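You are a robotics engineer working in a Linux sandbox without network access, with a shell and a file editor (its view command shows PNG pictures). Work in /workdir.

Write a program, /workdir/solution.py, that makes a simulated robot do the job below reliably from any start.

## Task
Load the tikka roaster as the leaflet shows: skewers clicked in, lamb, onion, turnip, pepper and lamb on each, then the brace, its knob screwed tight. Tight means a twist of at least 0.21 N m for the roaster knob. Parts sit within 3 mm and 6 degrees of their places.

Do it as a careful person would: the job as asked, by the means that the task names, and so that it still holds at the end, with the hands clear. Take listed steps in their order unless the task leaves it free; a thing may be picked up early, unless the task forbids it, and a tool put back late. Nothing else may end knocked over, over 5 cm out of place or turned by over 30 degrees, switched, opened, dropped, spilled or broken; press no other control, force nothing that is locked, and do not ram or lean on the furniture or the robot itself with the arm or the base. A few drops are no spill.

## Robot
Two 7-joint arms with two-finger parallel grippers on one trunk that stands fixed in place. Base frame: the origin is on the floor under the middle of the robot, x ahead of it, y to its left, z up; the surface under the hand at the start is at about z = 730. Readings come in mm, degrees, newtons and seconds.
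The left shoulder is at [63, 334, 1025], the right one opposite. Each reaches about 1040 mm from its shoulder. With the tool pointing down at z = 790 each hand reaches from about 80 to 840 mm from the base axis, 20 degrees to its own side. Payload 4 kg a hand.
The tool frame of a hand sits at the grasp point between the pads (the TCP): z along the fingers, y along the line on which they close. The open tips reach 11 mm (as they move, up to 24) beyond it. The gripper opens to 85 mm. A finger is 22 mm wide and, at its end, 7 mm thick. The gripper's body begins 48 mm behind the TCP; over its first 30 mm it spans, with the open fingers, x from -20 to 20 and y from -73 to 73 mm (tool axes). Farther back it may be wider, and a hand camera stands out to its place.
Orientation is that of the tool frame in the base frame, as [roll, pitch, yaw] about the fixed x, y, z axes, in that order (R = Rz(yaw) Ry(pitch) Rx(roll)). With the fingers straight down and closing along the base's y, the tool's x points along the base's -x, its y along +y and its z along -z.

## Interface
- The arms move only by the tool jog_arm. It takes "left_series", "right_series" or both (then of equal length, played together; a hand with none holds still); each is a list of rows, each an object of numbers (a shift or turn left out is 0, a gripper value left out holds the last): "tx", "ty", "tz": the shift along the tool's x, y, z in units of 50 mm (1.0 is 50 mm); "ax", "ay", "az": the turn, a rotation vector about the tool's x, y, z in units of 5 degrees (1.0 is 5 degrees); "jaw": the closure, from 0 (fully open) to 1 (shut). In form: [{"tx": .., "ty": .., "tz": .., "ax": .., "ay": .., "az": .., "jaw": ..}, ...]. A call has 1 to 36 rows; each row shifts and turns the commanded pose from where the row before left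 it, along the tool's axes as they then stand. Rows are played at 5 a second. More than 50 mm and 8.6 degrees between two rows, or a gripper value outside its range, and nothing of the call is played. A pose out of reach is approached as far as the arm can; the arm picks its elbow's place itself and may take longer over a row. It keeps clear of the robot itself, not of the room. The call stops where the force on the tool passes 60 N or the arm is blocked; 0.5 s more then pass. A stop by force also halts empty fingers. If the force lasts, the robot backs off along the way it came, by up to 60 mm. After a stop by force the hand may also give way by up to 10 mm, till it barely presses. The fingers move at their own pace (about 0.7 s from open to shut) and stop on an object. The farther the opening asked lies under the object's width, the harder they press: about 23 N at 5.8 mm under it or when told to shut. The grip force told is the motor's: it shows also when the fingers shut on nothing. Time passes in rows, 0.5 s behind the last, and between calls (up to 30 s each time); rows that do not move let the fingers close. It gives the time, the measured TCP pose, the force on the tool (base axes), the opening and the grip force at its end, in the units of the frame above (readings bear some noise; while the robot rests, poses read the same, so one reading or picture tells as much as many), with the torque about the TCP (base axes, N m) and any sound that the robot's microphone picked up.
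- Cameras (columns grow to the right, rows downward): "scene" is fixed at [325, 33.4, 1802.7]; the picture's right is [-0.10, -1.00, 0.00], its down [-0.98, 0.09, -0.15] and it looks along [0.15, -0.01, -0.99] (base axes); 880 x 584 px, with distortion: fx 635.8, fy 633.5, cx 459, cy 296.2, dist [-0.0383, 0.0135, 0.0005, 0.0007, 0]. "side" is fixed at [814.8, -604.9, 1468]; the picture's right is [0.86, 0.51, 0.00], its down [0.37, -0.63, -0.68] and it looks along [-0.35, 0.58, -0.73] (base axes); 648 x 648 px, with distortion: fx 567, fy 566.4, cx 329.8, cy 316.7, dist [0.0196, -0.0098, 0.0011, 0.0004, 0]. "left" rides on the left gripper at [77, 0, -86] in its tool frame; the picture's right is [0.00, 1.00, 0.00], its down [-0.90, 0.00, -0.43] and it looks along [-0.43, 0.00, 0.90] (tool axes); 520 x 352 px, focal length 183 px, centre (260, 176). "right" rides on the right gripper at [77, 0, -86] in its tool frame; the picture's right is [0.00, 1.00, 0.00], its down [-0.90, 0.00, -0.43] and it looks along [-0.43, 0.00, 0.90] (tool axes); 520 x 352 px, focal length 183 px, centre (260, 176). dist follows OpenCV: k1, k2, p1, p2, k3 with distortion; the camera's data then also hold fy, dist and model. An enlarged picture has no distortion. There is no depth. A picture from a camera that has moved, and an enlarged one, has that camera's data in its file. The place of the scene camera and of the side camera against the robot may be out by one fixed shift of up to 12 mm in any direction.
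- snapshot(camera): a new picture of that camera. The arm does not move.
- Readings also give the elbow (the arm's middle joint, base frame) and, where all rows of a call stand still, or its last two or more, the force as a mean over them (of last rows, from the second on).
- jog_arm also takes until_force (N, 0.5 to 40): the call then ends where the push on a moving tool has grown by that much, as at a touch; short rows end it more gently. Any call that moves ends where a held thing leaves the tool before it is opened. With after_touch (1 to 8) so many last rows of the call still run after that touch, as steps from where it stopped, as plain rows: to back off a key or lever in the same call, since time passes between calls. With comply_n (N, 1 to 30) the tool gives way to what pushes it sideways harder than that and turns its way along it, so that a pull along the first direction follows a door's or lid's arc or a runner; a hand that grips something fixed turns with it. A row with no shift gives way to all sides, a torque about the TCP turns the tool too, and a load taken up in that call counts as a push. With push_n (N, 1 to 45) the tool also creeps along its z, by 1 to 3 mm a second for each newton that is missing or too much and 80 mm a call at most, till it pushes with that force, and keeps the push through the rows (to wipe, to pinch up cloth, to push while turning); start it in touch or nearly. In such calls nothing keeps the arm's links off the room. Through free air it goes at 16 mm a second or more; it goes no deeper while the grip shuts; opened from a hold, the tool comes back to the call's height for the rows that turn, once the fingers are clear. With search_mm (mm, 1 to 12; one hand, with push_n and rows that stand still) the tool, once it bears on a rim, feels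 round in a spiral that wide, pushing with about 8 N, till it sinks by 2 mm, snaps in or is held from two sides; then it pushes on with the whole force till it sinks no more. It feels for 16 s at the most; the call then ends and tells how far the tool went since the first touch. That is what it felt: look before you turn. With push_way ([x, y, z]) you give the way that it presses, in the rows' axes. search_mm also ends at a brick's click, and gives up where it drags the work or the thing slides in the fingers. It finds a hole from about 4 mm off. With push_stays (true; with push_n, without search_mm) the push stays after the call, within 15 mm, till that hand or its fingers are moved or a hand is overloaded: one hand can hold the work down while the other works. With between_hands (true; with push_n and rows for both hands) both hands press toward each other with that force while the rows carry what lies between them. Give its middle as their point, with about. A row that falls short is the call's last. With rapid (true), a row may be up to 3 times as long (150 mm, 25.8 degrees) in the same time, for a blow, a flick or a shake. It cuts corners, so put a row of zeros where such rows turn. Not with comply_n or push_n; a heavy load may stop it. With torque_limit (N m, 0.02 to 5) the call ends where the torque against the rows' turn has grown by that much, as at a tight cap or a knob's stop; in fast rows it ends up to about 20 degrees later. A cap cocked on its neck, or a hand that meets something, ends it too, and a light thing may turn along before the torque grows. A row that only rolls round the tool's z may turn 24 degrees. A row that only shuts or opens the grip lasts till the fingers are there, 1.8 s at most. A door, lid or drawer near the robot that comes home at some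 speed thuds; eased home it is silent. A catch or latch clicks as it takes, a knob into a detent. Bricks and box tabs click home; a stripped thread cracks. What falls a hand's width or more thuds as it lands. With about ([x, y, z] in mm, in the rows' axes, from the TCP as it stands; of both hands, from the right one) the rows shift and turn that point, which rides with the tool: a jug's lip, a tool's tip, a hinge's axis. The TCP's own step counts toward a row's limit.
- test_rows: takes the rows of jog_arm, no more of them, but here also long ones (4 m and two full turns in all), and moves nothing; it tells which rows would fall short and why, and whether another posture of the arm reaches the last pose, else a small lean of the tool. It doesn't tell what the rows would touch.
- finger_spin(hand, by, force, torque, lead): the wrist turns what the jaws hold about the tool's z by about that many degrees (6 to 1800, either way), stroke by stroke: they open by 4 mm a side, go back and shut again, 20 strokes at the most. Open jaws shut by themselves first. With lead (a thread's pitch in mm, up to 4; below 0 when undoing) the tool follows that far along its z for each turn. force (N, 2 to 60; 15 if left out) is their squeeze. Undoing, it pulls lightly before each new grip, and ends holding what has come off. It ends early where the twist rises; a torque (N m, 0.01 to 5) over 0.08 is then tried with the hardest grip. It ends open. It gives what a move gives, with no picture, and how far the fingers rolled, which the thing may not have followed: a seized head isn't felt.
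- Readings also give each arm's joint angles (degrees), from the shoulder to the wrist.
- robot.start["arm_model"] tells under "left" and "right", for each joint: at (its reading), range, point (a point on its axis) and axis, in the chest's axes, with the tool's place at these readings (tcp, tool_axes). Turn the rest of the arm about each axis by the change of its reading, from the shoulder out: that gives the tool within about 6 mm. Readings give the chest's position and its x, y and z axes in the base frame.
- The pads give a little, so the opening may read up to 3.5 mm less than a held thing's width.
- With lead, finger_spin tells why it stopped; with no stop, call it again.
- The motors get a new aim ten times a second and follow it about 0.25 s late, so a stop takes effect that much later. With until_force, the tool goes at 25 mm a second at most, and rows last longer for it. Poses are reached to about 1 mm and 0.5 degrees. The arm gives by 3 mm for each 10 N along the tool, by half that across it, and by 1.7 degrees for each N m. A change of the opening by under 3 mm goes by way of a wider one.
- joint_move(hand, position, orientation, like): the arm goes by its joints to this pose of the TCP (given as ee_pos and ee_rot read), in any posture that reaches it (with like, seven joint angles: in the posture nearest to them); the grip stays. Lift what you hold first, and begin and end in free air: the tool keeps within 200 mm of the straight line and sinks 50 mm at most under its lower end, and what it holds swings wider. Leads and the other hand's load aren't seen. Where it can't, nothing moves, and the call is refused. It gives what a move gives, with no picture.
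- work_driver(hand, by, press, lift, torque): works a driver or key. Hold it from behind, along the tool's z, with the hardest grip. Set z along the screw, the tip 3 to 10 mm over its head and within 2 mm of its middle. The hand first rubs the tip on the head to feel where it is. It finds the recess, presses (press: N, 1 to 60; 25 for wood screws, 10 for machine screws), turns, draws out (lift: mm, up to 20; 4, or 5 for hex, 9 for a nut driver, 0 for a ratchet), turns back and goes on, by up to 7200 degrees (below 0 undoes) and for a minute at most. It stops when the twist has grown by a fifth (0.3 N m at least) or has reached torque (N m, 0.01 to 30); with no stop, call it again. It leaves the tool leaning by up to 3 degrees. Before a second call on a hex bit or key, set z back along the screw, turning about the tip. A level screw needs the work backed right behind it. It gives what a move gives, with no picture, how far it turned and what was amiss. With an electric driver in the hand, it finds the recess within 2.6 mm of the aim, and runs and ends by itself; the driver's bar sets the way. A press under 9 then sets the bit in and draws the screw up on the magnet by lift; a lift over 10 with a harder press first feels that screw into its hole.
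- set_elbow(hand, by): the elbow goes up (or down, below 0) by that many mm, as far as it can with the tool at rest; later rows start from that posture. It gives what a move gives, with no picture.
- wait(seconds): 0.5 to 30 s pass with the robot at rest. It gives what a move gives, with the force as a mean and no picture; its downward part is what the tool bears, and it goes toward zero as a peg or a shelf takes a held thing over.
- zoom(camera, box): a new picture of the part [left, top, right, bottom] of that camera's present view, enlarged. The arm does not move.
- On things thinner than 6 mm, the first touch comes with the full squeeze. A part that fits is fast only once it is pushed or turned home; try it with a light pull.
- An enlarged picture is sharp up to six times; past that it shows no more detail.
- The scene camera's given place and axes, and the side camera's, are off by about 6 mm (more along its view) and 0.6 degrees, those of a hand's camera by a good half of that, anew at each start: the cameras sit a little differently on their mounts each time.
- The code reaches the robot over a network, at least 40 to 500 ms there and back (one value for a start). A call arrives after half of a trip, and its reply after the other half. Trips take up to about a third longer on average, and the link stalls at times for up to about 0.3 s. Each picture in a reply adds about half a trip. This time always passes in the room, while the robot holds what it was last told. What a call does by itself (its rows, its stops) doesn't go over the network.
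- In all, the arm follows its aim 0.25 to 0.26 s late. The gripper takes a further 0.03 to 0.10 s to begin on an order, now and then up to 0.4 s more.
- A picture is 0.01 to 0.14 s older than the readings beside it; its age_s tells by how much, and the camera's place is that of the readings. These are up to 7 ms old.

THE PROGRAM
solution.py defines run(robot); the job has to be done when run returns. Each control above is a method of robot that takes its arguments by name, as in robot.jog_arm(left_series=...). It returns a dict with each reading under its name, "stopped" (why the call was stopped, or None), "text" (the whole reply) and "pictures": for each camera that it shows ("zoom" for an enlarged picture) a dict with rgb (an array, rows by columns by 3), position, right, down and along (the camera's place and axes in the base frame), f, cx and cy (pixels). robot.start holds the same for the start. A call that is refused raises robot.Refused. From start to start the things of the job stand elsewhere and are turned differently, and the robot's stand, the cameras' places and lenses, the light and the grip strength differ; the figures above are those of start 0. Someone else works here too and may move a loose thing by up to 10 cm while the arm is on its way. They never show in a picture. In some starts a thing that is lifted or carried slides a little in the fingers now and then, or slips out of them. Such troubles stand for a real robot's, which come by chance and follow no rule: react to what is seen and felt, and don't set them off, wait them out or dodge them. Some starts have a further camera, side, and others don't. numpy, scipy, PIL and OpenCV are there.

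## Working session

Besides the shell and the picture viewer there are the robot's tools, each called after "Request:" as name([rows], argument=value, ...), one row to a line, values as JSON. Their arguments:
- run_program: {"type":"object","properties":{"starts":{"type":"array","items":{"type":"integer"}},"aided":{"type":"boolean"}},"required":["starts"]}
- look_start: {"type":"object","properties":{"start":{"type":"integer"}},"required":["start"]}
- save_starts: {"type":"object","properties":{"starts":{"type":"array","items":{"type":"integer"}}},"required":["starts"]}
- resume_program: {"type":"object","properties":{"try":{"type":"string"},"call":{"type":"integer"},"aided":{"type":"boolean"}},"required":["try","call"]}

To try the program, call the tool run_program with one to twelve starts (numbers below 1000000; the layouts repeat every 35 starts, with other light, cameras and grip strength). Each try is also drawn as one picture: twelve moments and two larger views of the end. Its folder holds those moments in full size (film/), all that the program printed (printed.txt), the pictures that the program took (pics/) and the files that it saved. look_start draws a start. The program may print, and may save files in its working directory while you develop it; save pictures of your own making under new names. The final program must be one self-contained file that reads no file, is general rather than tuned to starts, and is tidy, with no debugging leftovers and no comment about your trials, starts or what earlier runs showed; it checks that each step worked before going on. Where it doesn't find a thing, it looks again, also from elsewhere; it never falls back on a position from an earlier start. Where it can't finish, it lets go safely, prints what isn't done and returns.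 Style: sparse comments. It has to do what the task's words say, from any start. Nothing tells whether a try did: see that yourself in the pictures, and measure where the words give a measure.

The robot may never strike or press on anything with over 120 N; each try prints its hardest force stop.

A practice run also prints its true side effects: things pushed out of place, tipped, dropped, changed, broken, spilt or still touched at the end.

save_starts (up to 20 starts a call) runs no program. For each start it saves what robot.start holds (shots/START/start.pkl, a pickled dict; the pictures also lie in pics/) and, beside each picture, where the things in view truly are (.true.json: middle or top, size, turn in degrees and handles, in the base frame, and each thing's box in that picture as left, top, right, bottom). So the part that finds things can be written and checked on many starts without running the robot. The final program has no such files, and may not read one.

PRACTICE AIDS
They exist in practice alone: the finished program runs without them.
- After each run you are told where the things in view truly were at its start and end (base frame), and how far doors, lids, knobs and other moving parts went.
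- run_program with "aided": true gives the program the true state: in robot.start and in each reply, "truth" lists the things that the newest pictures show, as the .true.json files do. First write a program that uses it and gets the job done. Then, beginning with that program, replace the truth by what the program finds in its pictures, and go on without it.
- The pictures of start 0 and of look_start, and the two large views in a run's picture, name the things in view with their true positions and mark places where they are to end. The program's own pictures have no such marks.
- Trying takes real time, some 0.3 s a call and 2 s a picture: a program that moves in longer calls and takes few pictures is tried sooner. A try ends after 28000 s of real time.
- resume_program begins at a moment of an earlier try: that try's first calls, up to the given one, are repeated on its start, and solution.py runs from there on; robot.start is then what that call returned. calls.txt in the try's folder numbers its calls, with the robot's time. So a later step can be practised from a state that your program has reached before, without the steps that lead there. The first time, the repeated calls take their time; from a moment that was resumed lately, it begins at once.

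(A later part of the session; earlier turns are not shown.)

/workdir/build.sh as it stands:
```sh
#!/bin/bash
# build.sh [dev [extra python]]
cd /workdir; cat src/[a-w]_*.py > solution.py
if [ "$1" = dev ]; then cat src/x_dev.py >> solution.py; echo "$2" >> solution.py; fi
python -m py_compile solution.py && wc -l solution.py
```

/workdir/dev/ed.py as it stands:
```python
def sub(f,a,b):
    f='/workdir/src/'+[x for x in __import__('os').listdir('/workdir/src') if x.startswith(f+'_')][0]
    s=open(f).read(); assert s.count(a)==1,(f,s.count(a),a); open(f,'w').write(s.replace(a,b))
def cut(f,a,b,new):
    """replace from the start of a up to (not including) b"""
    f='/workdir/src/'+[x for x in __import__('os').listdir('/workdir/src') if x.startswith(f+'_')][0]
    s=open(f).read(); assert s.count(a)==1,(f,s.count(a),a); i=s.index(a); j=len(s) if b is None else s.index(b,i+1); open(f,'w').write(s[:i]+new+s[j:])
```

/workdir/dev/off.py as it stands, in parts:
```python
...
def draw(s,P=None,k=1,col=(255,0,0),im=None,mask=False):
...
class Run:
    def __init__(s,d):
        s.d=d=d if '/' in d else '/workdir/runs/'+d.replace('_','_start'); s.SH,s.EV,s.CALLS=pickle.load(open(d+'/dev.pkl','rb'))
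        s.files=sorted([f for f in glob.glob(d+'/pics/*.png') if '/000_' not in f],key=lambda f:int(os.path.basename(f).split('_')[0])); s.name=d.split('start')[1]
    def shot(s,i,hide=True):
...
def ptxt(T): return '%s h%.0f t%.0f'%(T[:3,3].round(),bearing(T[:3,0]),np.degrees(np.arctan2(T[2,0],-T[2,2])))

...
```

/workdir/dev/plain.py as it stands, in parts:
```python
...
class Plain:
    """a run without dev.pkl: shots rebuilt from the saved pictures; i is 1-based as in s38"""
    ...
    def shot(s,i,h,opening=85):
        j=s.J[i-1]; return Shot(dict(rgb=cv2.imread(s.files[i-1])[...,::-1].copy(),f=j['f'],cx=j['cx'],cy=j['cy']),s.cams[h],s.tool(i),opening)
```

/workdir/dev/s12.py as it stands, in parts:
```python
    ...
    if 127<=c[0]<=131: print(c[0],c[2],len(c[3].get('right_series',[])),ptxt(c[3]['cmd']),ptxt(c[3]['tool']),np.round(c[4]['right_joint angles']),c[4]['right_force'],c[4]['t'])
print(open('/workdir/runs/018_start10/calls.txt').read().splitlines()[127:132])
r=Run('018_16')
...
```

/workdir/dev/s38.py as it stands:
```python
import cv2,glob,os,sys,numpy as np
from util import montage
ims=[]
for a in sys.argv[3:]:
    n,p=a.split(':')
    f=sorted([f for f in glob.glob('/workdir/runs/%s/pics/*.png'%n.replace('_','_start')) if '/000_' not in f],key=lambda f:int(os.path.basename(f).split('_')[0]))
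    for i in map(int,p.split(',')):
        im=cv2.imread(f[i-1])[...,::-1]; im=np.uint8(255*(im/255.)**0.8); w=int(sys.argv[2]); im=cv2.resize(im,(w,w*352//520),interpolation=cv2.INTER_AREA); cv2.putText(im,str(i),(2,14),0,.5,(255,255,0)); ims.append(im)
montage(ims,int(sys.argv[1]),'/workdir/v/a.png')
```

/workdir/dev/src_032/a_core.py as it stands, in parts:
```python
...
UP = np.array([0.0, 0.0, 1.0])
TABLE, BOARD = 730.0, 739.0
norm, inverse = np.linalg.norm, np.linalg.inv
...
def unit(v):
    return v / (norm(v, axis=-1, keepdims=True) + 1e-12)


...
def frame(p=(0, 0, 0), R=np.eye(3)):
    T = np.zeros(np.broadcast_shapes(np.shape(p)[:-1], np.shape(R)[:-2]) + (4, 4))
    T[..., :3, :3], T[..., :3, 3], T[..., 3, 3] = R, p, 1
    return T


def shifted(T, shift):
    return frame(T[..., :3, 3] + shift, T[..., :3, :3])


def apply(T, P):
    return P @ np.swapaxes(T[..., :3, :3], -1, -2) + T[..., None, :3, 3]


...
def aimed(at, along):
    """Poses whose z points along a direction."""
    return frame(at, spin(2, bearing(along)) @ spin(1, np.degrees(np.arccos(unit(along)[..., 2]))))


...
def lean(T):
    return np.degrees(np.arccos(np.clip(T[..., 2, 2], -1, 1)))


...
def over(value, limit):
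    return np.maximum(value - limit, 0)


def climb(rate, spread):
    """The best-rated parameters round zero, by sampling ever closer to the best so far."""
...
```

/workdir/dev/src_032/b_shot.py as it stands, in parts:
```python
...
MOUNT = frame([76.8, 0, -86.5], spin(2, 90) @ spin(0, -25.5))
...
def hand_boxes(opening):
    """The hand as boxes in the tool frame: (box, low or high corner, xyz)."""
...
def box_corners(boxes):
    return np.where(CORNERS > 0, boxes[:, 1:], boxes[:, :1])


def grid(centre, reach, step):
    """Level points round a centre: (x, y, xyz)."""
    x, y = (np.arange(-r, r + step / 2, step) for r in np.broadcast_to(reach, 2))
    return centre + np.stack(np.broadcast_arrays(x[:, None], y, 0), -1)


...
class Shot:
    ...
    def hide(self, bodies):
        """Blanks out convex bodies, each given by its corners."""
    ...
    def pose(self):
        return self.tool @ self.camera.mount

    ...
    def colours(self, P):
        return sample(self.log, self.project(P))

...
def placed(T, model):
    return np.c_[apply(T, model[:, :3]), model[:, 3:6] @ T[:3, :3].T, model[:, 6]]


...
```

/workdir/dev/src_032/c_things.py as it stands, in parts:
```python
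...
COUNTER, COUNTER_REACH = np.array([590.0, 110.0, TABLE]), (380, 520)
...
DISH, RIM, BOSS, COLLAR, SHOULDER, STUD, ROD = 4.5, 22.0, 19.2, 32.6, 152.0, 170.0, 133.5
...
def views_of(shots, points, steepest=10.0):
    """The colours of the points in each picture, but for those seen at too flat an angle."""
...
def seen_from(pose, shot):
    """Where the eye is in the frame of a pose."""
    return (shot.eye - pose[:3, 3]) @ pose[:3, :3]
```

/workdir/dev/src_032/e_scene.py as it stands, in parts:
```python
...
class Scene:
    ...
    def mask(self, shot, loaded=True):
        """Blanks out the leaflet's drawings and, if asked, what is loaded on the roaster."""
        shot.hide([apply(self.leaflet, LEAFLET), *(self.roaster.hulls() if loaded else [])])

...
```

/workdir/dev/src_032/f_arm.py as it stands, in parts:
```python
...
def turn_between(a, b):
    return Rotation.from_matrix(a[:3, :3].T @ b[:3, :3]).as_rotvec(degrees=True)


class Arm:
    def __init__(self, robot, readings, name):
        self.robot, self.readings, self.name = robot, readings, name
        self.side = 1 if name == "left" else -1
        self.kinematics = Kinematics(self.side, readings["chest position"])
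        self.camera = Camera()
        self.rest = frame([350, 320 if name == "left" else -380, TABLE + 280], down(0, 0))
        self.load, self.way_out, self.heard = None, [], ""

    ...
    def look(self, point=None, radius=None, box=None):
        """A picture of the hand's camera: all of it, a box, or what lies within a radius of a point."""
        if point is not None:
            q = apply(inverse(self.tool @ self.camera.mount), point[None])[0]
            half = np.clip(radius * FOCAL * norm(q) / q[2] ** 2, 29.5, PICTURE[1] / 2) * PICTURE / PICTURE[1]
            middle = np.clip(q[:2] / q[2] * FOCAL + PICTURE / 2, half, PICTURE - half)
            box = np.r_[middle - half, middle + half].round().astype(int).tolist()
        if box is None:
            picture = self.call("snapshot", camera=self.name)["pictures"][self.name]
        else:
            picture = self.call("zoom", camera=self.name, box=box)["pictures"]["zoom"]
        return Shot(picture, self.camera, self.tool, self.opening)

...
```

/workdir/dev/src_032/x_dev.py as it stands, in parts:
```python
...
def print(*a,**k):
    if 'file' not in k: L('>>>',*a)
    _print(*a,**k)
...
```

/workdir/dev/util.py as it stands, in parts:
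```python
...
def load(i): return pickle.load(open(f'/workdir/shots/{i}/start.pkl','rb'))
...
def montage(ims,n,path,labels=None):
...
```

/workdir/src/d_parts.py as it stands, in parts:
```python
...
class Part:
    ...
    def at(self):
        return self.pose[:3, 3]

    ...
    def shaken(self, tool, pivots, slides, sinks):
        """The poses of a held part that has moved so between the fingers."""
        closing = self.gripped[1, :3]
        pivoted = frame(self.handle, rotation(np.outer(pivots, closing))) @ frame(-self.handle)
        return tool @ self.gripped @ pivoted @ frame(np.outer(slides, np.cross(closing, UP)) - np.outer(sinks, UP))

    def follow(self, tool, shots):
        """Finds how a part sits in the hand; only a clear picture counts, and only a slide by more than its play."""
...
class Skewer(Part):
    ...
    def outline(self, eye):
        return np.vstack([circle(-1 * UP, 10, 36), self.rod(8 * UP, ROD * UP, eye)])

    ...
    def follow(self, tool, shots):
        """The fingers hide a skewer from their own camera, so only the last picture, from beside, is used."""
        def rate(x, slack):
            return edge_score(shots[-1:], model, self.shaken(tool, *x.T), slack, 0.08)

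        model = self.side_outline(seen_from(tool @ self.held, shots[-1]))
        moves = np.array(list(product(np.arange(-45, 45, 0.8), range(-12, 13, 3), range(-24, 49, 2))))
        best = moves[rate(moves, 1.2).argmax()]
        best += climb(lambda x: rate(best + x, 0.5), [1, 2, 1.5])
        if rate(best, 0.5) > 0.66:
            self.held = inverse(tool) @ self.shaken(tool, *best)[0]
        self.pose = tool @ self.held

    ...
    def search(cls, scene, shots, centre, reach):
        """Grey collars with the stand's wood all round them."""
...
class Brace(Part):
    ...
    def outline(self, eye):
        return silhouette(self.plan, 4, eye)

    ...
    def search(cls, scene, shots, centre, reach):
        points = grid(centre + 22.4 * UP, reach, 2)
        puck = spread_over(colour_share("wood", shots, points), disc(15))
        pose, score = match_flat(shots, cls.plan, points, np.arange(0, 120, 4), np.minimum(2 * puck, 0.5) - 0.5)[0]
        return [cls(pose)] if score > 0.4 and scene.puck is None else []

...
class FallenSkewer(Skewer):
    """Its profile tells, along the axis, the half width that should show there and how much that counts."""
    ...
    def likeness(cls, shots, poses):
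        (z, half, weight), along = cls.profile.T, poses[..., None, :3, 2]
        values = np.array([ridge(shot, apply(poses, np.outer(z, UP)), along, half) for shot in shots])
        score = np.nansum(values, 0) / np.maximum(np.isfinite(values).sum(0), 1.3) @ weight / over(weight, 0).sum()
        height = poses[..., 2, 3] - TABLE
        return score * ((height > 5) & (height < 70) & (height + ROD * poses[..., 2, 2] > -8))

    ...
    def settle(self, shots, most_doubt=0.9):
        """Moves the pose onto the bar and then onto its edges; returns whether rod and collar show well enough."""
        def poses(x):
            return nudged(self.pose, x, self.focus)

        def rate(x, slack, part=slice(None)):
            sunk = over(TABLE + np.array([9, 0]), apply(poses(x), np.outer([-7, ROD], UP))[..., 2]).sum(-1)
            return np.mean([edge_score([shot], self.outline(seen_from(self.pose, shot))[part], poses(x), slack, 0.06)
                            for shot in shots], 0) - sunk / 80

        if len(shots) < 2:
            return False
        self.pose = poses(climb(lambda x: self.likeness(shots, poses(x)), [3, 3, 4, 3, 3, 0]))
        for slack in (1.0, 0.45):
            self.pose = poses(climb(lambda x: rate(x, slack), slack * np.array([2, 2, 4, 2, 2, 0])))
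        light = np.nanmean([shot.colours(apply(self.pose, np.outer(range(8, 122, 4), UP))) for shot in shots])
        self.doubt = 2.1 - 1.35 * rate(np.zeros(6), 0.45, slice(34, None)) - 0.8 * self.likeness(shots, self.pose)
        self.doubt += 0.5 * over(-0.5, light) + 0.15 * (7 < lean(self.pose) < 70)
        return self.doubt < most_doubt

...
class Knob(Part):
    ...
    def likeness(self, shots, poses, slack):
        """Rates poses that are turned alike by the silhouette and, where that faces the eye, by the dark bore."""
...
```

```bash
cd /workdir/dev && export OMP_NUM_THREADS=1 OPENBLAS_NUM_THREADS=1 && cat > u17.py <<'EOF'
from off import *
import sys
d='/workdir/runs/032_start1023'
files=sorted([f for f in glob.glob(d+'/pics/*.png') if '/000_' not in f],key=lambda f:int(os.path.basename(f).split('_')[0]))
calls=[l.split() for l in open(d+'/calls.txt')]
pc=[c for c in calls if c[3] in('zoom','snapshot')]
last=None; out=[]
for i,(f,c) in enumerate(zip(files,pc),1):
    if i<21 or i>275: continue
    j=json.load(open(f[:-4]+'.json')); R=np.array([j['right'],j['down'],j['along']]).T; u,_,v=np.linalg.svd(R); T=frame(j['position'],u@v)@inverse(MOUNT)
    t=ptxt(T).replace('.','').replace('  ',' ')
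    if 'h0 t0' in t or 'h-0 t' in t or 'h0 t25' in t or 'h0 t-0' in t: t='survey'
    if t!=last: out.append('%d(%s,%.0fs)%s'%(i,c[0],float(c[1]),t))
    last=t
print(' | '.join(out))
EOF
python u17.py
```

```text
21(51,98s)[ 665 -161 1070] h-18 t20 | 22(53,99s)[ 685 -84 1071] h-18 t20 | 24(57,103s)[ 731 -101 914] h-15 t22 | 25(65,118s)[ 499  44 1070] h31 t20 | 26(68,125s)[513 85 923] h31 t20 | 27(76,140s)[ 497  46 1070] h31 t20 | 28(78,142s)[ 662 -210 1071] h-18 t20 | 29(80,144s)[ 684 -134 1071] h-18 t20 | 31(84,147s)[ 737 -150 914] h-15 t20 | 32(95,166s)[ 574 -155 965] h-21 t5 | 33(98,172s)[438 12 965] h-6 t45 | 34(101,177s)[540 -90 965] h9 t22 | 35(104,182s)[533 -62 965] h69 t5 | 36(107,192s)[ 643 -156 1071] h27 t20 | 37(109,194s)[ 683 -224 1069] h27 t20 | 39(113,198s)[ 731 -200 915] h30 t22 | 40(121,213s)[ 549  6 1072] h75 t20 | 41(124,220s)[598 38 925] h76 t20 | 42(131,234s)[ 548  5 1071] h75 t20 | 43(134,250s)[ 709 -248 990] h3 t15 | 44(136,252s)[ 708 -112 991] h3 t15 | 46(140,274s)[ 750 -109 830] h3 t19 | 47(147,315s)[ 693 -114 996] h3 t19 | 48(150,324s)[ 722 101 1089] h135 t-45 | 49(167,375s)survey | 73(211,465s)[493 138 986] h104 t-30 | 74(213,466s)[357 140 985] h104 t-30 | 76(217,481s)[352 143 807] h106 t-34 | 77(222,501s)[359 131 805] h90 t-2 | 78(234,534s)survey | 90(255,573s)[494 139 980] h-89 t-4 | 91(257,574s)[359 139 980] h-89 t-3 | 93(263,590s)survey | 129(331,706s)[467 85 981] h-91 t-31 | 130(333,708s)[334 49 981] h-91 t-31 | 132(338,727s)[357 142 804] h-90 t-0 | 133(350,758s)survey | 157(396,846s)[ 540 -171 977] h-92 t-2 | 158(398,848s)[ 676 -172 977] h-93 t-2 | 160(402,853s)[ 598 -223 965] h-46 t5 | 161(405,857s)[509 -54 966] h-16 t45 | 162(408,862s)[ 592 -172 965] h-1 t22 | 163(411,867s)[ 589 -143 964] h59 t5 | 164(414,874s)[ 566 -250 1071] h96 t20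 | 165(416,876s)[ 486 -251 1071] h96 t20 | 167(420,883s)[ 429 -261 964] h-27 t5 | 168(423,889s)[392 -64 965] h-27 t35 | 169(426,895s)[ 403 -172 965] h-12 t22 | 170(429,900s)[ 414 -131 964] h63 t-5 | 171(432,911s)survey | 183(454,957s)[463 81 979] h-81 t-37 | 184(456,958s)[332 45 980] h-82 t-37 | 186(460,974s)[334 63 805] h-90 t-37 | 187(472,1005s)[ 450 205 1090] h-45 t55 | 188(475,1012s)[ 340 -28 1059] h105 t60 | 189(479,1023s)[ 450 205 1090] h-45 t55 | 190(482,1031s)[587 146 943] h-44 t55 | 191(491,1051s)[ 448 204 1089] h-44 t55 | 192(494,1058s)[ 338 -30 1059] h105 t60 | 193(498,1068s)[ 448 204 1091] h-43 t55 | 194(501,1077s)[587 146 943] h-44 t55 | 195(509,1096s)[ 449 204 1090] h-43 t55 | 196(512,1103s)[ 338 -30 1060] h105 t60 | 197(516,1115s)[ 449 204 1090] h-43 t55 | 198(519,1123s)[587 146 942] h-44 t55 | 199(530,1145s)[ 448 204 1090] h-44 t55 | 200(533,1152s)[ 338 -29 1059] h105 t60 | 201(537,1164s)[ 448 204 1090] h-44 t55 | 202(540,1172s)[589 146 942] h-44 t55 | 203(551,1195s)[ 449 204 1091] h-44 t55 | 204(554,1202s)[ 339 -29 1060] h105 t60 | 205(558,1215s)[ 449 204 1091] h-44 t55 | 206(566,1226s)[ 450 205 1090] h-43 t55 | 207(569,1233s)[ 314  30 1124] h-75 t-45 | 208(573,1245s)[ 450 204 1090] h-43 t55 | 209(579,1253s)[ 584 155 1091] h-48 t54 | 210(582,1259s)[ 474 -32 1125] h180 t-45 | 211(602,1311s)survey | 235(648,1376s)[305 200 980] h134 t-16 | 236(650,1378s)[373 319 981] h134 t-16 | 238(654,1388s)[397 292 805] h134 t-14 | 239(708,1493s)[ 489 164 1029] h-54 t74 | 240(711,1500s)[ 327 -34 1072] h90 t60 | 241(731,1566s)survey | 253(755,1616s)[462 -57 980] h-61 t34 | 254(757,1618s)[ 343 -124 980] h-61 t34 | 256(762,1629s)[ 346 -126 803] h-59 t53 | 257(767,1648s)[ 343 -126 806] h-62 t33 | 258(779,1681s)[ 501 155 1022] h136 t-60 | 259(782,1688s)[ 332  20 1124] h-90 t-45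 | 260(786,1701s)[ 501 155 1022] h136 t-60 | 261(789,1708s)[582 150 875] h136 t-61 | 262(796,1723s)[ 500 154 1020] h136 t-60 | 263(801,1733s)[625 430 977] h78 t40 | 264(803,1734s)[703 430 976] h78 t40 | 265(804,1735s)[704 430 976] h78 t40 | 266(807,1738s)[706 432 805] h73 t40 | 267(815,1754s)[406 42 976] h16 t40 | 269(819,1756s)[511 88 935] h16 t40 | 270(829,1775s)[406 42 977] h16 t40 | 271(832,1778s)[527 181 977] h64 t30 | 272(834,1780s)[459 222 978] h64 t30 | 274(838,1784s)[495 307 816] h66 t30 | 275(846,1797s)[485  1 977] h46 t29
```

```bash
cd /workdir/dev && python s38.py 4 390 032_1023:32,34,46,47,48,76,77,93,132,186,187,188,192,196,207,210,238,240,256,259
```

```text
(no output)
```

View /workdir/v/a.png

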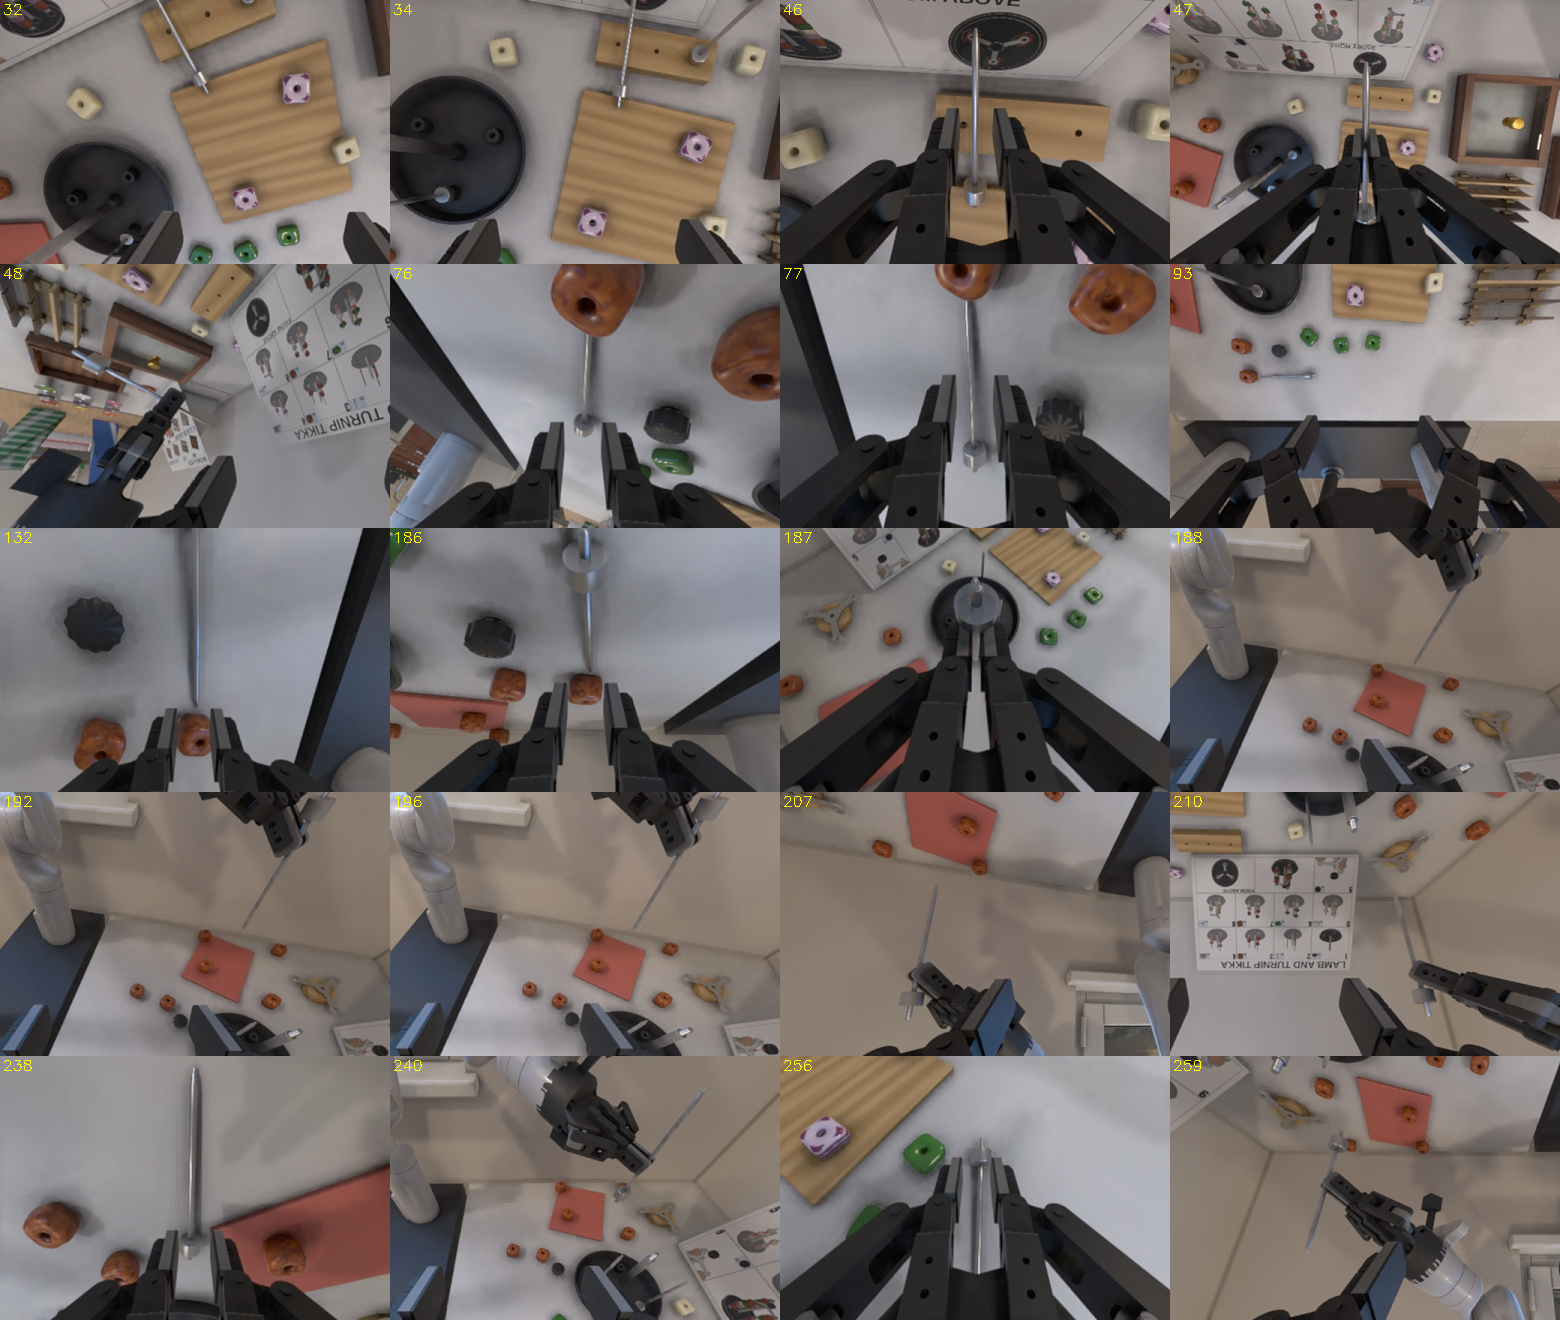

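```bash
cd /workdir && sed -n '/^def edge_score/,$p' src/b_shot.py
```

```text
def edge_score(shots, model, poses, slack=1.0, contrast=0.15):
    """How well an outline, set at each of the poses, lies on edges of the pictures."""
    total = count = 0
    model = model[np.isfinite(model[:, 0])]
    for shot in shots:
        P, tangents = apply(poses, model[:, :3]), model[:, 3:6] @ np.swapaxes(poses[..., :3, :3], -1, -2)
        uv, normal = shot.across(P, tangents)
        strength = shot.step(uv, normal, model[:, 6], np.maximum(slack * shot.scale(P), 0.8)[..., None])
        total = total + np.nansum(np.tanh(strength / contrast), -1)
        count = count + np.isfinite(strength).sum(-1)
    return total / np.maximum(count, 0.5 * len(model))


def find_edges(shot, model, reach):
    """For each outline point the strongest edge within reach (mm) across it; NaN where there is none."""
    uv, normal = shot.across(model[:, :3], model[:, 3:6])
    scale = shot.scale(model[:, :3])[:, None]
    offsets = np.linspace(-1, 1, 25) * np.maximum(reach * scale, 1.5)
    strength = shot.step(uv[:, None] + offsets[..., None] * normal[:, None], normal[:, None], model[:, 6:])
    seen = np.isfinite(strength).all(1)
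    strength, i = np.nan_to_num(strength), np.arange(len(uv))
    peak = strength.argmax(1)
    j = np.clip(peak, 1, 23)
    before, top, after = strength[i, j - 1], strength[i, j], strength[i, j + 1]
    offset = offsets[i, j] + (offsets[:, 1] - offsets[:, 0]) * (before - after) / (2 * (before - 2 * top + after) - 1e-6)
    offset[~seen | (peak != j) | (top < 0.03)] = np.nan
    return uv + offset[:, None] * normal, normal / scale, seen


def fit_outline(shots, model, x, spread, reaches):
    """Moves the parameters x of model(x, shot) onto the pictures' edges; spread is how far each may be off.
    Returns them with the share of the visible outline that lies on an edge."""
    start = x = np.array(x, float)
    spread = np.array(spread, float)
    for reach in reaches:
        edges = [find_edges(shot, model(x, shot), reach) for shot in shots]

        def misses(x):
            found = []
            for shot, (uv, normal, _) in zip(shots, edges):
                points = model(x, shot)[:, :3]
                found.append(((shot.project(points) - uv) * normal).sum(1))
            return np.concatenate(found)

        miss = misses(x)
        slopes = np.stack([(misses(x + step) - miss) / 1e-3 for step in np.diag(spread) * 1e-3], 1)
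        usable = np.isfinite(slopes).all(1)
        miss, slopes, change = miss[usable], slopes[usable], np.zeros(len(x))
        for width in reach * np.array([1, 0.7, 0.5, 0.35, 0.25, 0.25]):
            weights = 1 / (1 + ((miss + slopes @ change) / width) ** 2) ** 2 / (0.3 + width) ** 2
            change = -np.linalg.solve(slopes.T * weights @ slopes + np.eye(len(x)),
                                      slopes.T * weights @ miss + (x - start) / spread)
        x = x + change * spread
    seen = sum(e[2].sum() for e in edges)
    return x, np.sum(np.abs(misses(x)) < reaches[-1] / 2) / max(seen, 0.25 * len(usable))


def ridge(shot, points, along, half):
    """How much the picture looks like a grey bar of this half width at each point, 0 to 1."""
    side = unit(np.cross(along, points - shot.eye))[..., None, :]
    offsets = np.multiply.outer(half, [-1, -0.65, 0, 0.65, 1]) + [-2, 0, 0, 0, 2]
    seen = shot.colours(points[..., None, :] + offsets[..., None] * side)
    left, inner, right = seen[..., :1, :], seen[..., 1:-1, :], seen[..., -1:, :]
    contrast = np.minimum(norm(inner - left, axis=-1), norm(inner - right, axis=-1)).mean(-1)
    contrast = over(contrast, 0.4 * norm(left - right, axis=-1)[..., 0] + 0.02)
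    return np.tanh(contrast / 0.15) * (1 - np.tanh(over(np.ptp(inner.mean(-2), axis=-1), 0.2) / 0.1))


def bars(shot):
    """The ends of thin grey bars in a picture, as if they lay on the counter."""
    blue = np.clip(200 + 90 * np.nan_to_num(shot.log[..., 2]), 0, 255).astype(np.uint8)
    ends = shot.on_level(cv2.createLineSegmentDetector().detect(blue)[0].reshape(-1, 2, 2) + 0.5, TABLE + 15)
    ends = ends[norm(ends[:, 1] - ends[:, 0], axis=-1) > 14]
    along = unit(ends[:, 1] - ends[:, 0])[:, None, None]
    ends = ends[:, None] + np.arange(-3, 3.1, 0.75)[:, None, None] * np.cross(along, UP)
    score = np.nan_to_num(ridge(shot, np.linspace(ends[:, :, 0], ends[:, :, 1], 8, axis=2), along, 2.8)).mean(-1)
    best = np.argsort(-score.max(1))[:min(25, np.sum(score.max(1) > 0.35))]
    return ends[best, score[best].argmax(1)]


def bars_in_space(shots):
    """The bars of each picture, and the bars in space that those of two pictures might be."""
    seen = [(shot.eye, bars(shot)) for shot in shots]
    found = [ends for _, ends in seen]
    for (eye, ends), (other_eye, others) in combinations(seen, 2):
        normals, rays = unit(np.cross(others[:, 0] - other_eye, others[:, 1] - other_eye)), (ends - eye)[:, None]
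        met = eye + rays * ((normals @ (other_eye - eye))[:, None, None] / (rays @ normals[..., None]))
        low = (np.abs(met[..., 2] - TABLE - 85) < 95).all(-1)
        found.append(met[low & (norm(met.mean(2) - others.mean(1), axis=-1) < 200)])
    return np.concatenate(found)


def flat_edges(shot, points):
    """The edges seen at a grid of level points, as doubled directions of length 0 to 1."""
    view = np.stack([cv2.GaussianBlur(c, (3, 3), 0.6) for c in np.moveaxis(shot.colours(points), -1, 0)], -1)
    gx, gy = np.gradient(view, axis=(0, 1))
    edges = ((gx + 1j * gy) ** 2).sum(-1)
    return edges / (np.abs(edges) + 1e-3)


def spread_over(values, kernel):
    return cv2.filter2D(np.nan_to_num(values).astype(np.float32), -1, kernel.astype(np.float32),
                        borderType=cv2.BORDER_CONSTANT)


def mean_over(values, kernel, least=0.4):
    return spread_over(values, kernel) / np.maximum(spread_over(np.isfinite(values), kernel), least)


def disc(outer, inner=0.0):
    r = norm(grid(np.zeros(3), int(outer) + 1, 1), axis=-1)
    kernel = (r <= outer) & (r >= inner)
    return kernel / kernel.sum()


def peaks(score, points, floor, apart):
    """The best places of a score over a grid of points, best first."""
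    found, score = [], score.copy()
    while score.max(initial=floor) > floor and len(found) < 20:
        at = np.unravel_index(score.argmax(), score.shape)
        found.append((points[at], score[at]))
        score[norm((points - points[at])[..., :2], axis=-1) < apart] = floor
    return found


def match_flat(shots, model, points, turns, bonus=0):
    """Searches a grid of level points for a flat outline; returns poses with their scores (0 to 1), best first."""
    step = points[1, 0, 0] - points[0, 0, 0]
    edges = np.array([flat_edges(shot, points) for shot in shots])
    edges = np.nansum(edges, 0) / np.maximum(np.isfinite(edges).sum(0), 1)
    best, heading = np.full(edges.shape, -2.0), np.zeros(edges.shape)
    for turn in turns:
        m = placed(frame(R=spin(2, turn)), model)
        cells = np.round(m[:, :2] / step).astype(int)
        half = np.abs(cells).max(0)
        kernel = np.zeros(2 * half + 1, complex)
        np.add.at(kernel, tuple((cells + half).T), -(m[:, 3] + 1j * m[:, 4]) ** 2 / len(m))
        score = spread_over(edges.real, kernel.real) + spread_over(edges.imag, kernel.imag) + bonus
        heading[score > best] = turn
        best = np.maximum(best, score)
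    return [(frame(at[:3], spin(2, at[3])), score) for at, score in peaks(best, np.dstack([points, heading]), -2, 60)]
```

```bash
cd /workdir/dev && export OMP_NUM_THREADS=1 OPENBLAS_NUM_THREADS=1 && cat > u18.py <<'EOF'
from plain import *
P=Plain('032_1023'); sc=P.scene
pickle.dump({h:(c.mount,c.white) for h,c in P.cams.items()},open('/tmp/cams1023.pkl','wb'))
ims=[]
def show(S,parts,tag):
    for p in parts: print(tag,type(p).__name__,p.at,apply(p.pose,ROD*UP[None])[0],'lean %.0f doubt %.2f'%(lean(p.pose),p.doubt),flush=True)
for ids,op in (((73,75),(85,85)),((73,75,76),(85,85,20)),((73,75,76,77),(85,85,20,20)),((90,92),(85,85)),((129,131),(85,85)),((129,131,132),(85,85,20)),((183,185),(85,85)),((183,185,186),(85,85,20))):
    S=[P.shot(i,'l',o) for i,o in zip(ids,op)]
    for s in S: sc.mask(s)
    F=FallenSkewer.search(sc,S,np.array([350,120,740.]),100); show(S,F,ids)
    s=S[-1]; im=draw(s,None,k=390/s.rgb.shape[1])
    for p in F[:1]: im=draw(s,placed(p.pose,p.outline(seen_from(p.pose,s))),k=390/s.rgb.shape[1],im=im)
    ims.append(im)
montage(ims,4,'/workdir/v/a.png')
EOF
python u18.py
```

```text
(73, 75) FallenSkewer [334.88  34.43 741.94] [330.02 167.84 742.3 ] lean 90 doubt 0.74
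(73, 75, 76) FallenSkewer [335.06  34.07 739.93] [333.34 167.28 731.2 ] lean 94 doubt 0.81
(90, 92) FallenSkewer [334.11 173.95 745.17] [332.22  40.63 738.5 ] lean 93 doubt 0.86
(129, 131) FallenSkewer [326.66 174.33 740.8 ] [337.79  41.33 737.67] lean 91 doubt 0.87
(129, 131, 132) FallenSkewer [332.39 171.7  738.9 ] [333.09  38.49 730.22] lean 94 doubt 0.89
```

View /workdir/v/a.png

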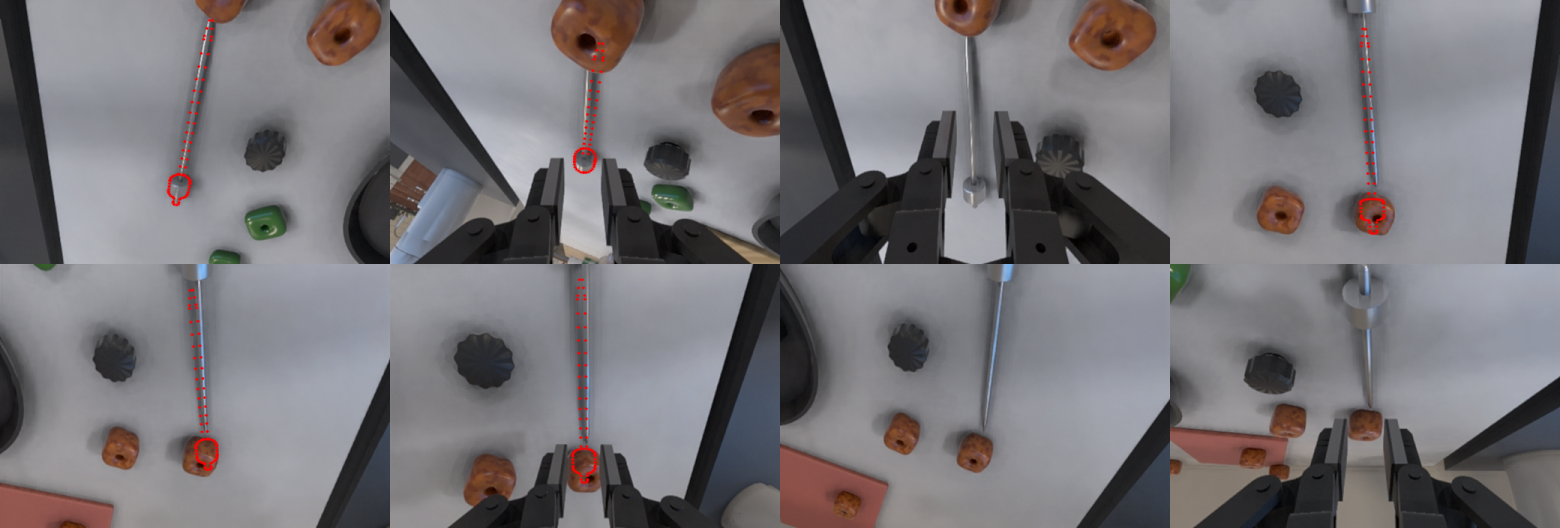

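```bash
cd /workdir/dev && export OMP_NUM_THREADS=1 OPENBLAS_NUM_THREADS=1 && cat > u19.py <<'EOF'
from off import *
def chroma(S,pose):
    P=apply(pose,np.outer([-3,-7,-11],UP)); out=[]
    for s in S:
        side=unit(np.cross(pose[:3,2],P[1]-s.eye)); Q=(P[:,None]+np.arange(-6,7,3)[:,None]*side).reshape(-1,3)
        c=s.colours(Q); out.append(np.nanmean(np.ptp(c,axis=-1)))
    return np.array(out)
for p in ('024','025','026','027','028','030','031'):
    for d in sorted(glob.glob('/workdir/runs/%s_*'%p)):
        try: r=Run(d)
        except Exception: continue
        for e in r.EV:
            if e['name']=='locate' and e['kind']=='FallenSkewer' and e['res'] and len(e['shots'])==3:
                S=[r.shot(i) for i in e['shots']]; c=chroma(S,e['after'])
                ax=np.array([np.nanmean(np.ptp(s.colours(apply(e['after'],np.outer([-3,-5,-7,-9,-11],UP))),axis=-1)) for s in S])
                print(p,r.name,e['shots'][-1],e['after'][:3,3].round(),c,'%.2f %.2f'%(np.nanmean(c),np.nanmean(ax)),flush=True)
from plain import Plain
P=Plain('032_1023')
for ids in ((90,92),(129,131)):
    S=[P.shot(i,'l') for i in ids]; print(chroma(S,aimed(np.array([334.11,173.95,745.17]),np.array([-2,-133,-7.]))))
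EOF
python u19.py; sed -n '/^def coloured/,/^def colour_share/p' ../src/c_things.py
```

```text
024 0 84 [429.  53. 741.] [0.03 0.05 0.02] 0.03 0.02
024 14 31 [620.  33. 764.] [ nan 0.02 0.02] 0.02 0.01
024 15 31 [553.  15. 748.] [0.06 0.08 0.05] 0.06 0.05
024 2 45 [577. -54. 748.] [0.1  0.14 0.26] 0.17 0.13
024 2 51 [362. -26. 741.] [0.14 0.14 0.17] 0.15 0.22
024 2 86 [ 526. -425.  731.] [0.37 0.32 0.32] 0.33 0.38
024 2 125 [425. -11. 743.] [0.03 0.02 0.04] 0.03 0.02
024 3 45 [469. -29. 740.] [0.09 0.08 0.05] 0.08 0.06
024 3 49 [469. -30. 740.] [0.09 0.07 0.04] 0.07 0.04
024 3 81 [437. -24. 745.] [0.57 0.63 0.61] 0.60 0.63
024 3 125 [432. -12. 744.] [0.62 0.63 0.65] 0.63 0.64
024 5 45 [445. -17. 739.] [0.13 0.13 0.08] 0.12 0.13
024 6 31 [580.  10. 749.] [0.11 0.09 0.03] 0.08 0.09
024 6 61 [581. -85. 747.] [0.09 0.06 0.18] 0.11 0.11
024 6 121 [415.  44. 741.] [0.08 0.08 0.05] 0.07 0.06
024 9 31 [550.  35. 746.] [0.13 0.07 0.18] 0.12 0.10
025 1 31 [524.   0. 756.] [0.1  0.08 0.04] 0.07 0.09
025 10 31 [ 647. -250.  748.] [0.15 0.2  0.22] 0.19 0.16
025 12 49 [ 670. -119.  749.] [0.06 0.05 0.05] 0.06 0.09
025 17 34 [623.  32. 753.] [0.14 0.09  nan] 0.11 0.20
025 18 45 [ 650. -283.  749.] [0.12 0.11 0.26] 0.16 0.11
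025 19 31 [535.   6. 738.] [0.04 0.03 0.04] 0.04 0.03
025 2 31 [532.  94. 747.] [0.12 0.11 0.21] 0.15 0.11
025 3 31 [504.  36. 746.] [0.07 0.06 0.09] 0.07 0.08
025 5 31 [554.  30. 747.] [0.08 0.09 0.08] 0.08 0.04
025 8 31 [642. -92. 749.] [0.15 0.15 0.27] 0.19 0.14
025 9 31 [568.   3. 756.] [0.05 0.1  0.04] 0.06 0.04
028 38 31 [497.  48. 748.] [0.12 0.15 0.27] 0.18 0.19
028 38 55 [573. -42. 750.] [0.16 0.1  0.29] 0.18 0.17
031 1 46 [618. -42. 749.] [0.07 0.08 0.07] 0.07 0.09
031 10 31 [581.  96. 746.] [ nan 0.07 0.05] 0.06 0.04
031 1002 31 [ 653. -137.  748.] [0.16 0.17 0.23] 0.19 0.17
031 13 31 [637. 117. 755.] [0.11 0.11 0.08] 0.10 0.29
031 13 73 [569.  40. 741.] [ nan 0.11 0.04] 0.08 0.07
031 16 31 [ 671. -137.  747.] [0.15 0.16 0.17] 0.16 0.14
031 19 31 [501.   7. 757.] [0.05 0.05 0.04] 0.05 0.04
031 25 36 [549.  42. 748.] [0.08 0.08 0.08] 0.08 0.06
031 28 49 [567. -68. 744.] [0.06 0.07 0.05] 0.06 0.05
031 28 55 [ 371. -174.  741.] [0.05 0.05 0.03] 0.04 0.05
031 31 31 [612. 122. 756.] [0.13 0.12 0.04] 0.09 0.06
031 34 64 [553.   2. 749.] [0.18 0.18 0.2 ] 0.19 0.14
031 34 166 [596.  85. 770.] [0.24 0.1  0.07] 0.14 0.10
031 7 31 [555.  17. 747.] [0.09 0.1  0.13] 0.10 0.11
[0.85 0.79]
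[0.78 0.91]
def coloured(name, log):
    red, yellow, green, light = hues(log)
    return {"lamb": lambda: (red > 0.33) & (yellow > -0.15) & (np.abs(yellow - 0.8 * red + 0.38) > 0.085),
            "onion": lambda: (green < -0.1) & (yellow < np.minimum(0.16 - 0.45 * red, 0.04)) & (light > -1.1),
            "turnip": lambda: (green > 0.075) & (np.abs(red) < 0.115) & (light > -0.95),
            "pepper": lambda: red < -0.25,
            "wood": lambda: (np.abs(red - 0.2) < 0.1) & (green > 0.05) & (yellow > 0.22),
            "board": lambda: coloured("wood", log) | (red > 0.4) & (np.abs(yellow - 0.8 * red + 0.38) < 0.085),
            "black": lambda: (light < -0.65) & (np.abs(red - np.clip(yellow, -0.3, 0) / 2) < 0.2) & (yellow < 0.2),
            "bare": lambda: (np.abs(green) < 0.075) & (np.abs(red) < 0.12) & (light > -1.05)}[name]()


def views_of(shots, points, steepest=10.0):
    """The colours of the points in each picture, but for those seen at too flat an angle."""
    views = np.array([shot.colours(points) for shot in shots])
    for view, shot in zip(views, shots):
        ray = shot.eye - points
        view[norm(ray[..., :2], axis=-1) > steepest * ray[..., 2]] = np.nan
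    return views


def showing(shots, point, steepest=1.3):
    return [shot for shot in shots if np.isfinite(views_of([shot], point[None], steepest)).all()]


def colour_share(name, shots, points, steepest=10.0):
```

```bash
cd /workdir/dev && export OMP_NUM_THREADS=1 OPENBLAS_NUM_THREADS=1 && cat > e33.py <<'EOF'
from ed import *
sub('d','''        self.doubt = 2.1 - 1.35 * rate(np.zeros(6), 0.45, slice(34, None)) - 0.8 * self.likeness(shots, self.pose)
        self.doubt += 0.5 * over(-0.5, light) + 0.15 * (7 < lean(self.pose) < 70)
''','''        tint = np.nanmean(np.ptp(views_of(shots, apply(self.pose, grid(-7 * UP, 5, 2.5).reshape(-1, 3))), axis=-1))
        self.doubt = 2.1 - 1.35 * rate(np.zeros(6), 0.45, slice(34, None)) - 0.8 * self.likeness(shots, self.pose)
        self.doubt += 0.5 * over(-0.5, light) + 2 * over(np.nan_to_num(tint), 0.25) + 0.15 * (7 < lean(self.pose) < 70)
''')
sub('d','''        moves = np.array(list(product(np.arange(-45, 45, 0.8), range(-12, 13, 3), range(-24, 49, 2))))
        best = moves[rate(moves, 1.2).argmax()]
        best += climb(lambda x: rate(best + x, 0.5), [1, 2, 1.5])
        if rate(best, 0.5) > 0.66:
            self.held = inverse(tool) @ self.shaken(tool, *best)[0]
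''','''        moves, least = np.array(list(product(np.arange(-45, 45, 0.8), range(-12, 13, 3), range(-24, 49, 2)))), 0.66
        end_for_end = moves + [180, 0, ROD - 12 - 2 * self.handle[2]]
        for way in (moves, end_for_end) if isinstance(self, FallenSkewer) else (moves,):
            best = way[rate(way, 1.2).argmax()]
            best += climb(lambda x: rate(best + x, 0.5), [1, 2, 1.5])
            if rate(best, 0.5) > least:
                self.held, least = inverse(tool) @ self.shaken(tool, *best)[0], rate(best, 0.5) + 0.03
''')
EOF
python e33.py; awk 'length>125' ../src/[a-h]_*.py; cat > u20.py <<'EOF'
from plain import *
P=Plain('032_1023'); sc=P.scene
def show(parts,tag):
    print(tag,[(p.at.round(),apply(p.pose,ROD*UP[None])[0].round(),round(float(p.doubt),2)) for p in parts],flush=True)
for ids,op in (((73,75),(85,85)),((90,92),(85,85)),((129,131),(85,85))):
    S=[P.shot(i,'l',o) for i,o in zip(ids,op)]
    for s in S: sc.mask(s)
    show(FallenSkewer.search(sc,S,np.array([350,120,740.]),100),ids)
for f in (49,61,78,93,105,117,133,145,171):
    S=[P.shot(f+k,'r' if k<6 else 'l') for k in range(12) if k%3]
    for s in S: sc.mask(s)
    show(FallenSkewer.search(sc,S,np.r_[COUNTER[:2],TABLE],COUNTER_REACH),f)
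EOF
python u20.py
```

```text
(73, 75) [(array([335.,  34., 742.]), array([330., 168., 742.]), 0.74)]
(90, 92) []
(129, 131) []
49 [(array([515.,  81., 749.]), array([514.,  73., 882.]), 0.84)]
61 [(array([599.,  41., 767.]), array([598.,  38., 901.]), 0.66), (array([514.,  92., 755.]), array([514.,  92., 889.]), 0.69), (array([339.,  36., 742.]), array([333., 170., 743.]), 0.78)]
78 [(array([339.,  65., 742.]), array([337., 198., 747.]), 0.89)]
93 [(array([599.,  46., 756.]), array([598.,  49., 890.]), 0.52), (array([339.,  34., 740.]), array([335., 167., 747.]), 0.68)]
105 [(array([515.,  82., 751.]), array([514.,  82., 885.]), 0.62), (array([349.,  47., 767.]), array([329., 174., 731.]), 0.82)]
117 [(array([513.,  93., 754.]), array([515.,  91., 888.]), 0.65), (array([599.,  41., 768.]), array([598.,  37., 901.]), 0.68), (array([340.,  36., 742.]), array([333., 169., 746.]), 0.74)]
133 [(array([354.,  60., 773.]), array([338., 189., 744.]), 0.82)]
145 [(array([342.,  32., 747.]), array([330., 164., 732.]), 0.66), (array([514.,  84., 757.]), array([514.,  87., 890.]), 0.68), (array([598.,  43., 764.]), array([598.,  63., 896.]), 0.71), (array([339.,  66., 745.]), array([335., 200., 751.]), 0.82)]
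171 [(array([515.,  84., 754.]), array([514.,  80., 888.]), 0.63)]
```

```bash
cd /workdir/dev && export OMP_NUM_THREADS=1 OPENBLAS_NUM_THREADS=1 && cat > u21.py <<'EOF'
from plain import *
P=Plain('032_1023'); ims=[]
g=shifted(P.tool(186),-48*UP); pose=aimed(np.array([334,174,745.]),np.array([0,-134,-5.]))
for own,side in ((187,188),(191,192),(206,207),(209,210)):
    p=FallenSkewer(pose); p.handle=115*UP; held=inverse(g)@pose; held[1,3]-=apply(held,p.handle[None])[0,1]; p.gripped=p.held=held
    tool=P.tool(own); s=P.shot(side,'r'); s.hide(apply(tool,box_corners(hand_boxes(4.8)))); t=time.time(); p.follow(tool,[s])
    print(side,p.held is not p.gripped,'lean %.0f'%lean(p.pose),'%.1fs'%(time.time()-t),flush=True)
    ims.append(draw(s,placed(p.pose,p.outline(seen_from(p.pose,s))),k=390/s.rgb.shape[1]))
# earlier side views of fallen skewers must not flip
for name in sorted(glob.glob('/workdir/runs/031_*')):
    r=Run(name)
    for e in r.EV:
        if e['name']=='follow' and e['kind']=='FallenSkewer':
            p=FallenSkewer(e['before']); p.handle=e['handle']; p.gripped=p.held=e['gripped']; s=r.shot(e['shots'][-1]); p.follow(e['tool'],[s])
            print(r.name,e['shots'][-1],(p.pose-e['after'])[:3,3],'%.1f'%norm(turn_between(p.pose,e['after'])),flush=True)
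montage(ims,4,'/workdir/v/a.png')
EOF
python u21.py
```

```text
188 True lean 177 4.6s
192 True lean 177 2.6s
207 True lean 177 3.2s
210 False lean 4 3.7s
1 48 [0. 0. 0.] 0.0
10 33 [0. 0. 0.] 0.0
1002 33 [0. 0. 0.] 0.0
13 75 [0. 0. 0.] 0.0
16 33 [0. 0. 0.] 0.0
19 33 [0. 0. 0.] 0.0
25 38 [0. 0. 0.] 0.0
28 51 [0. 0. 0.] 0.0
28 57 [0. 0. 0.] 0.0
28 59 [-3.7  63.12 25.34] 32.3
31 33 [0. 0. 0.] 0.0
34 168 [0. 0. 0.] 0.0
34 170 [-0.   -0.02 -0.05] 0.0
34 172 [ 0.    0.23 -0.47] 0.1
7 33 [0. 0. 0.] 0.0
```

View /workdir/v/a.png

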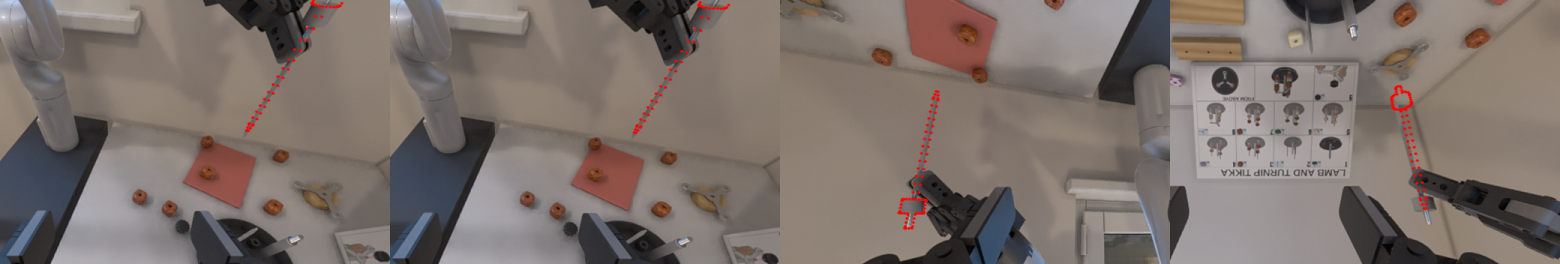

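```bash
cd /workdir && cp solution.py dev/solution_032_clean.py && ./build.sh dev "LIMIT=2300; DROPS.update(skewer=2); ONLY.append(Skewer)"; cp -r src dev/src_033
```

```text
2502 solution.py
```

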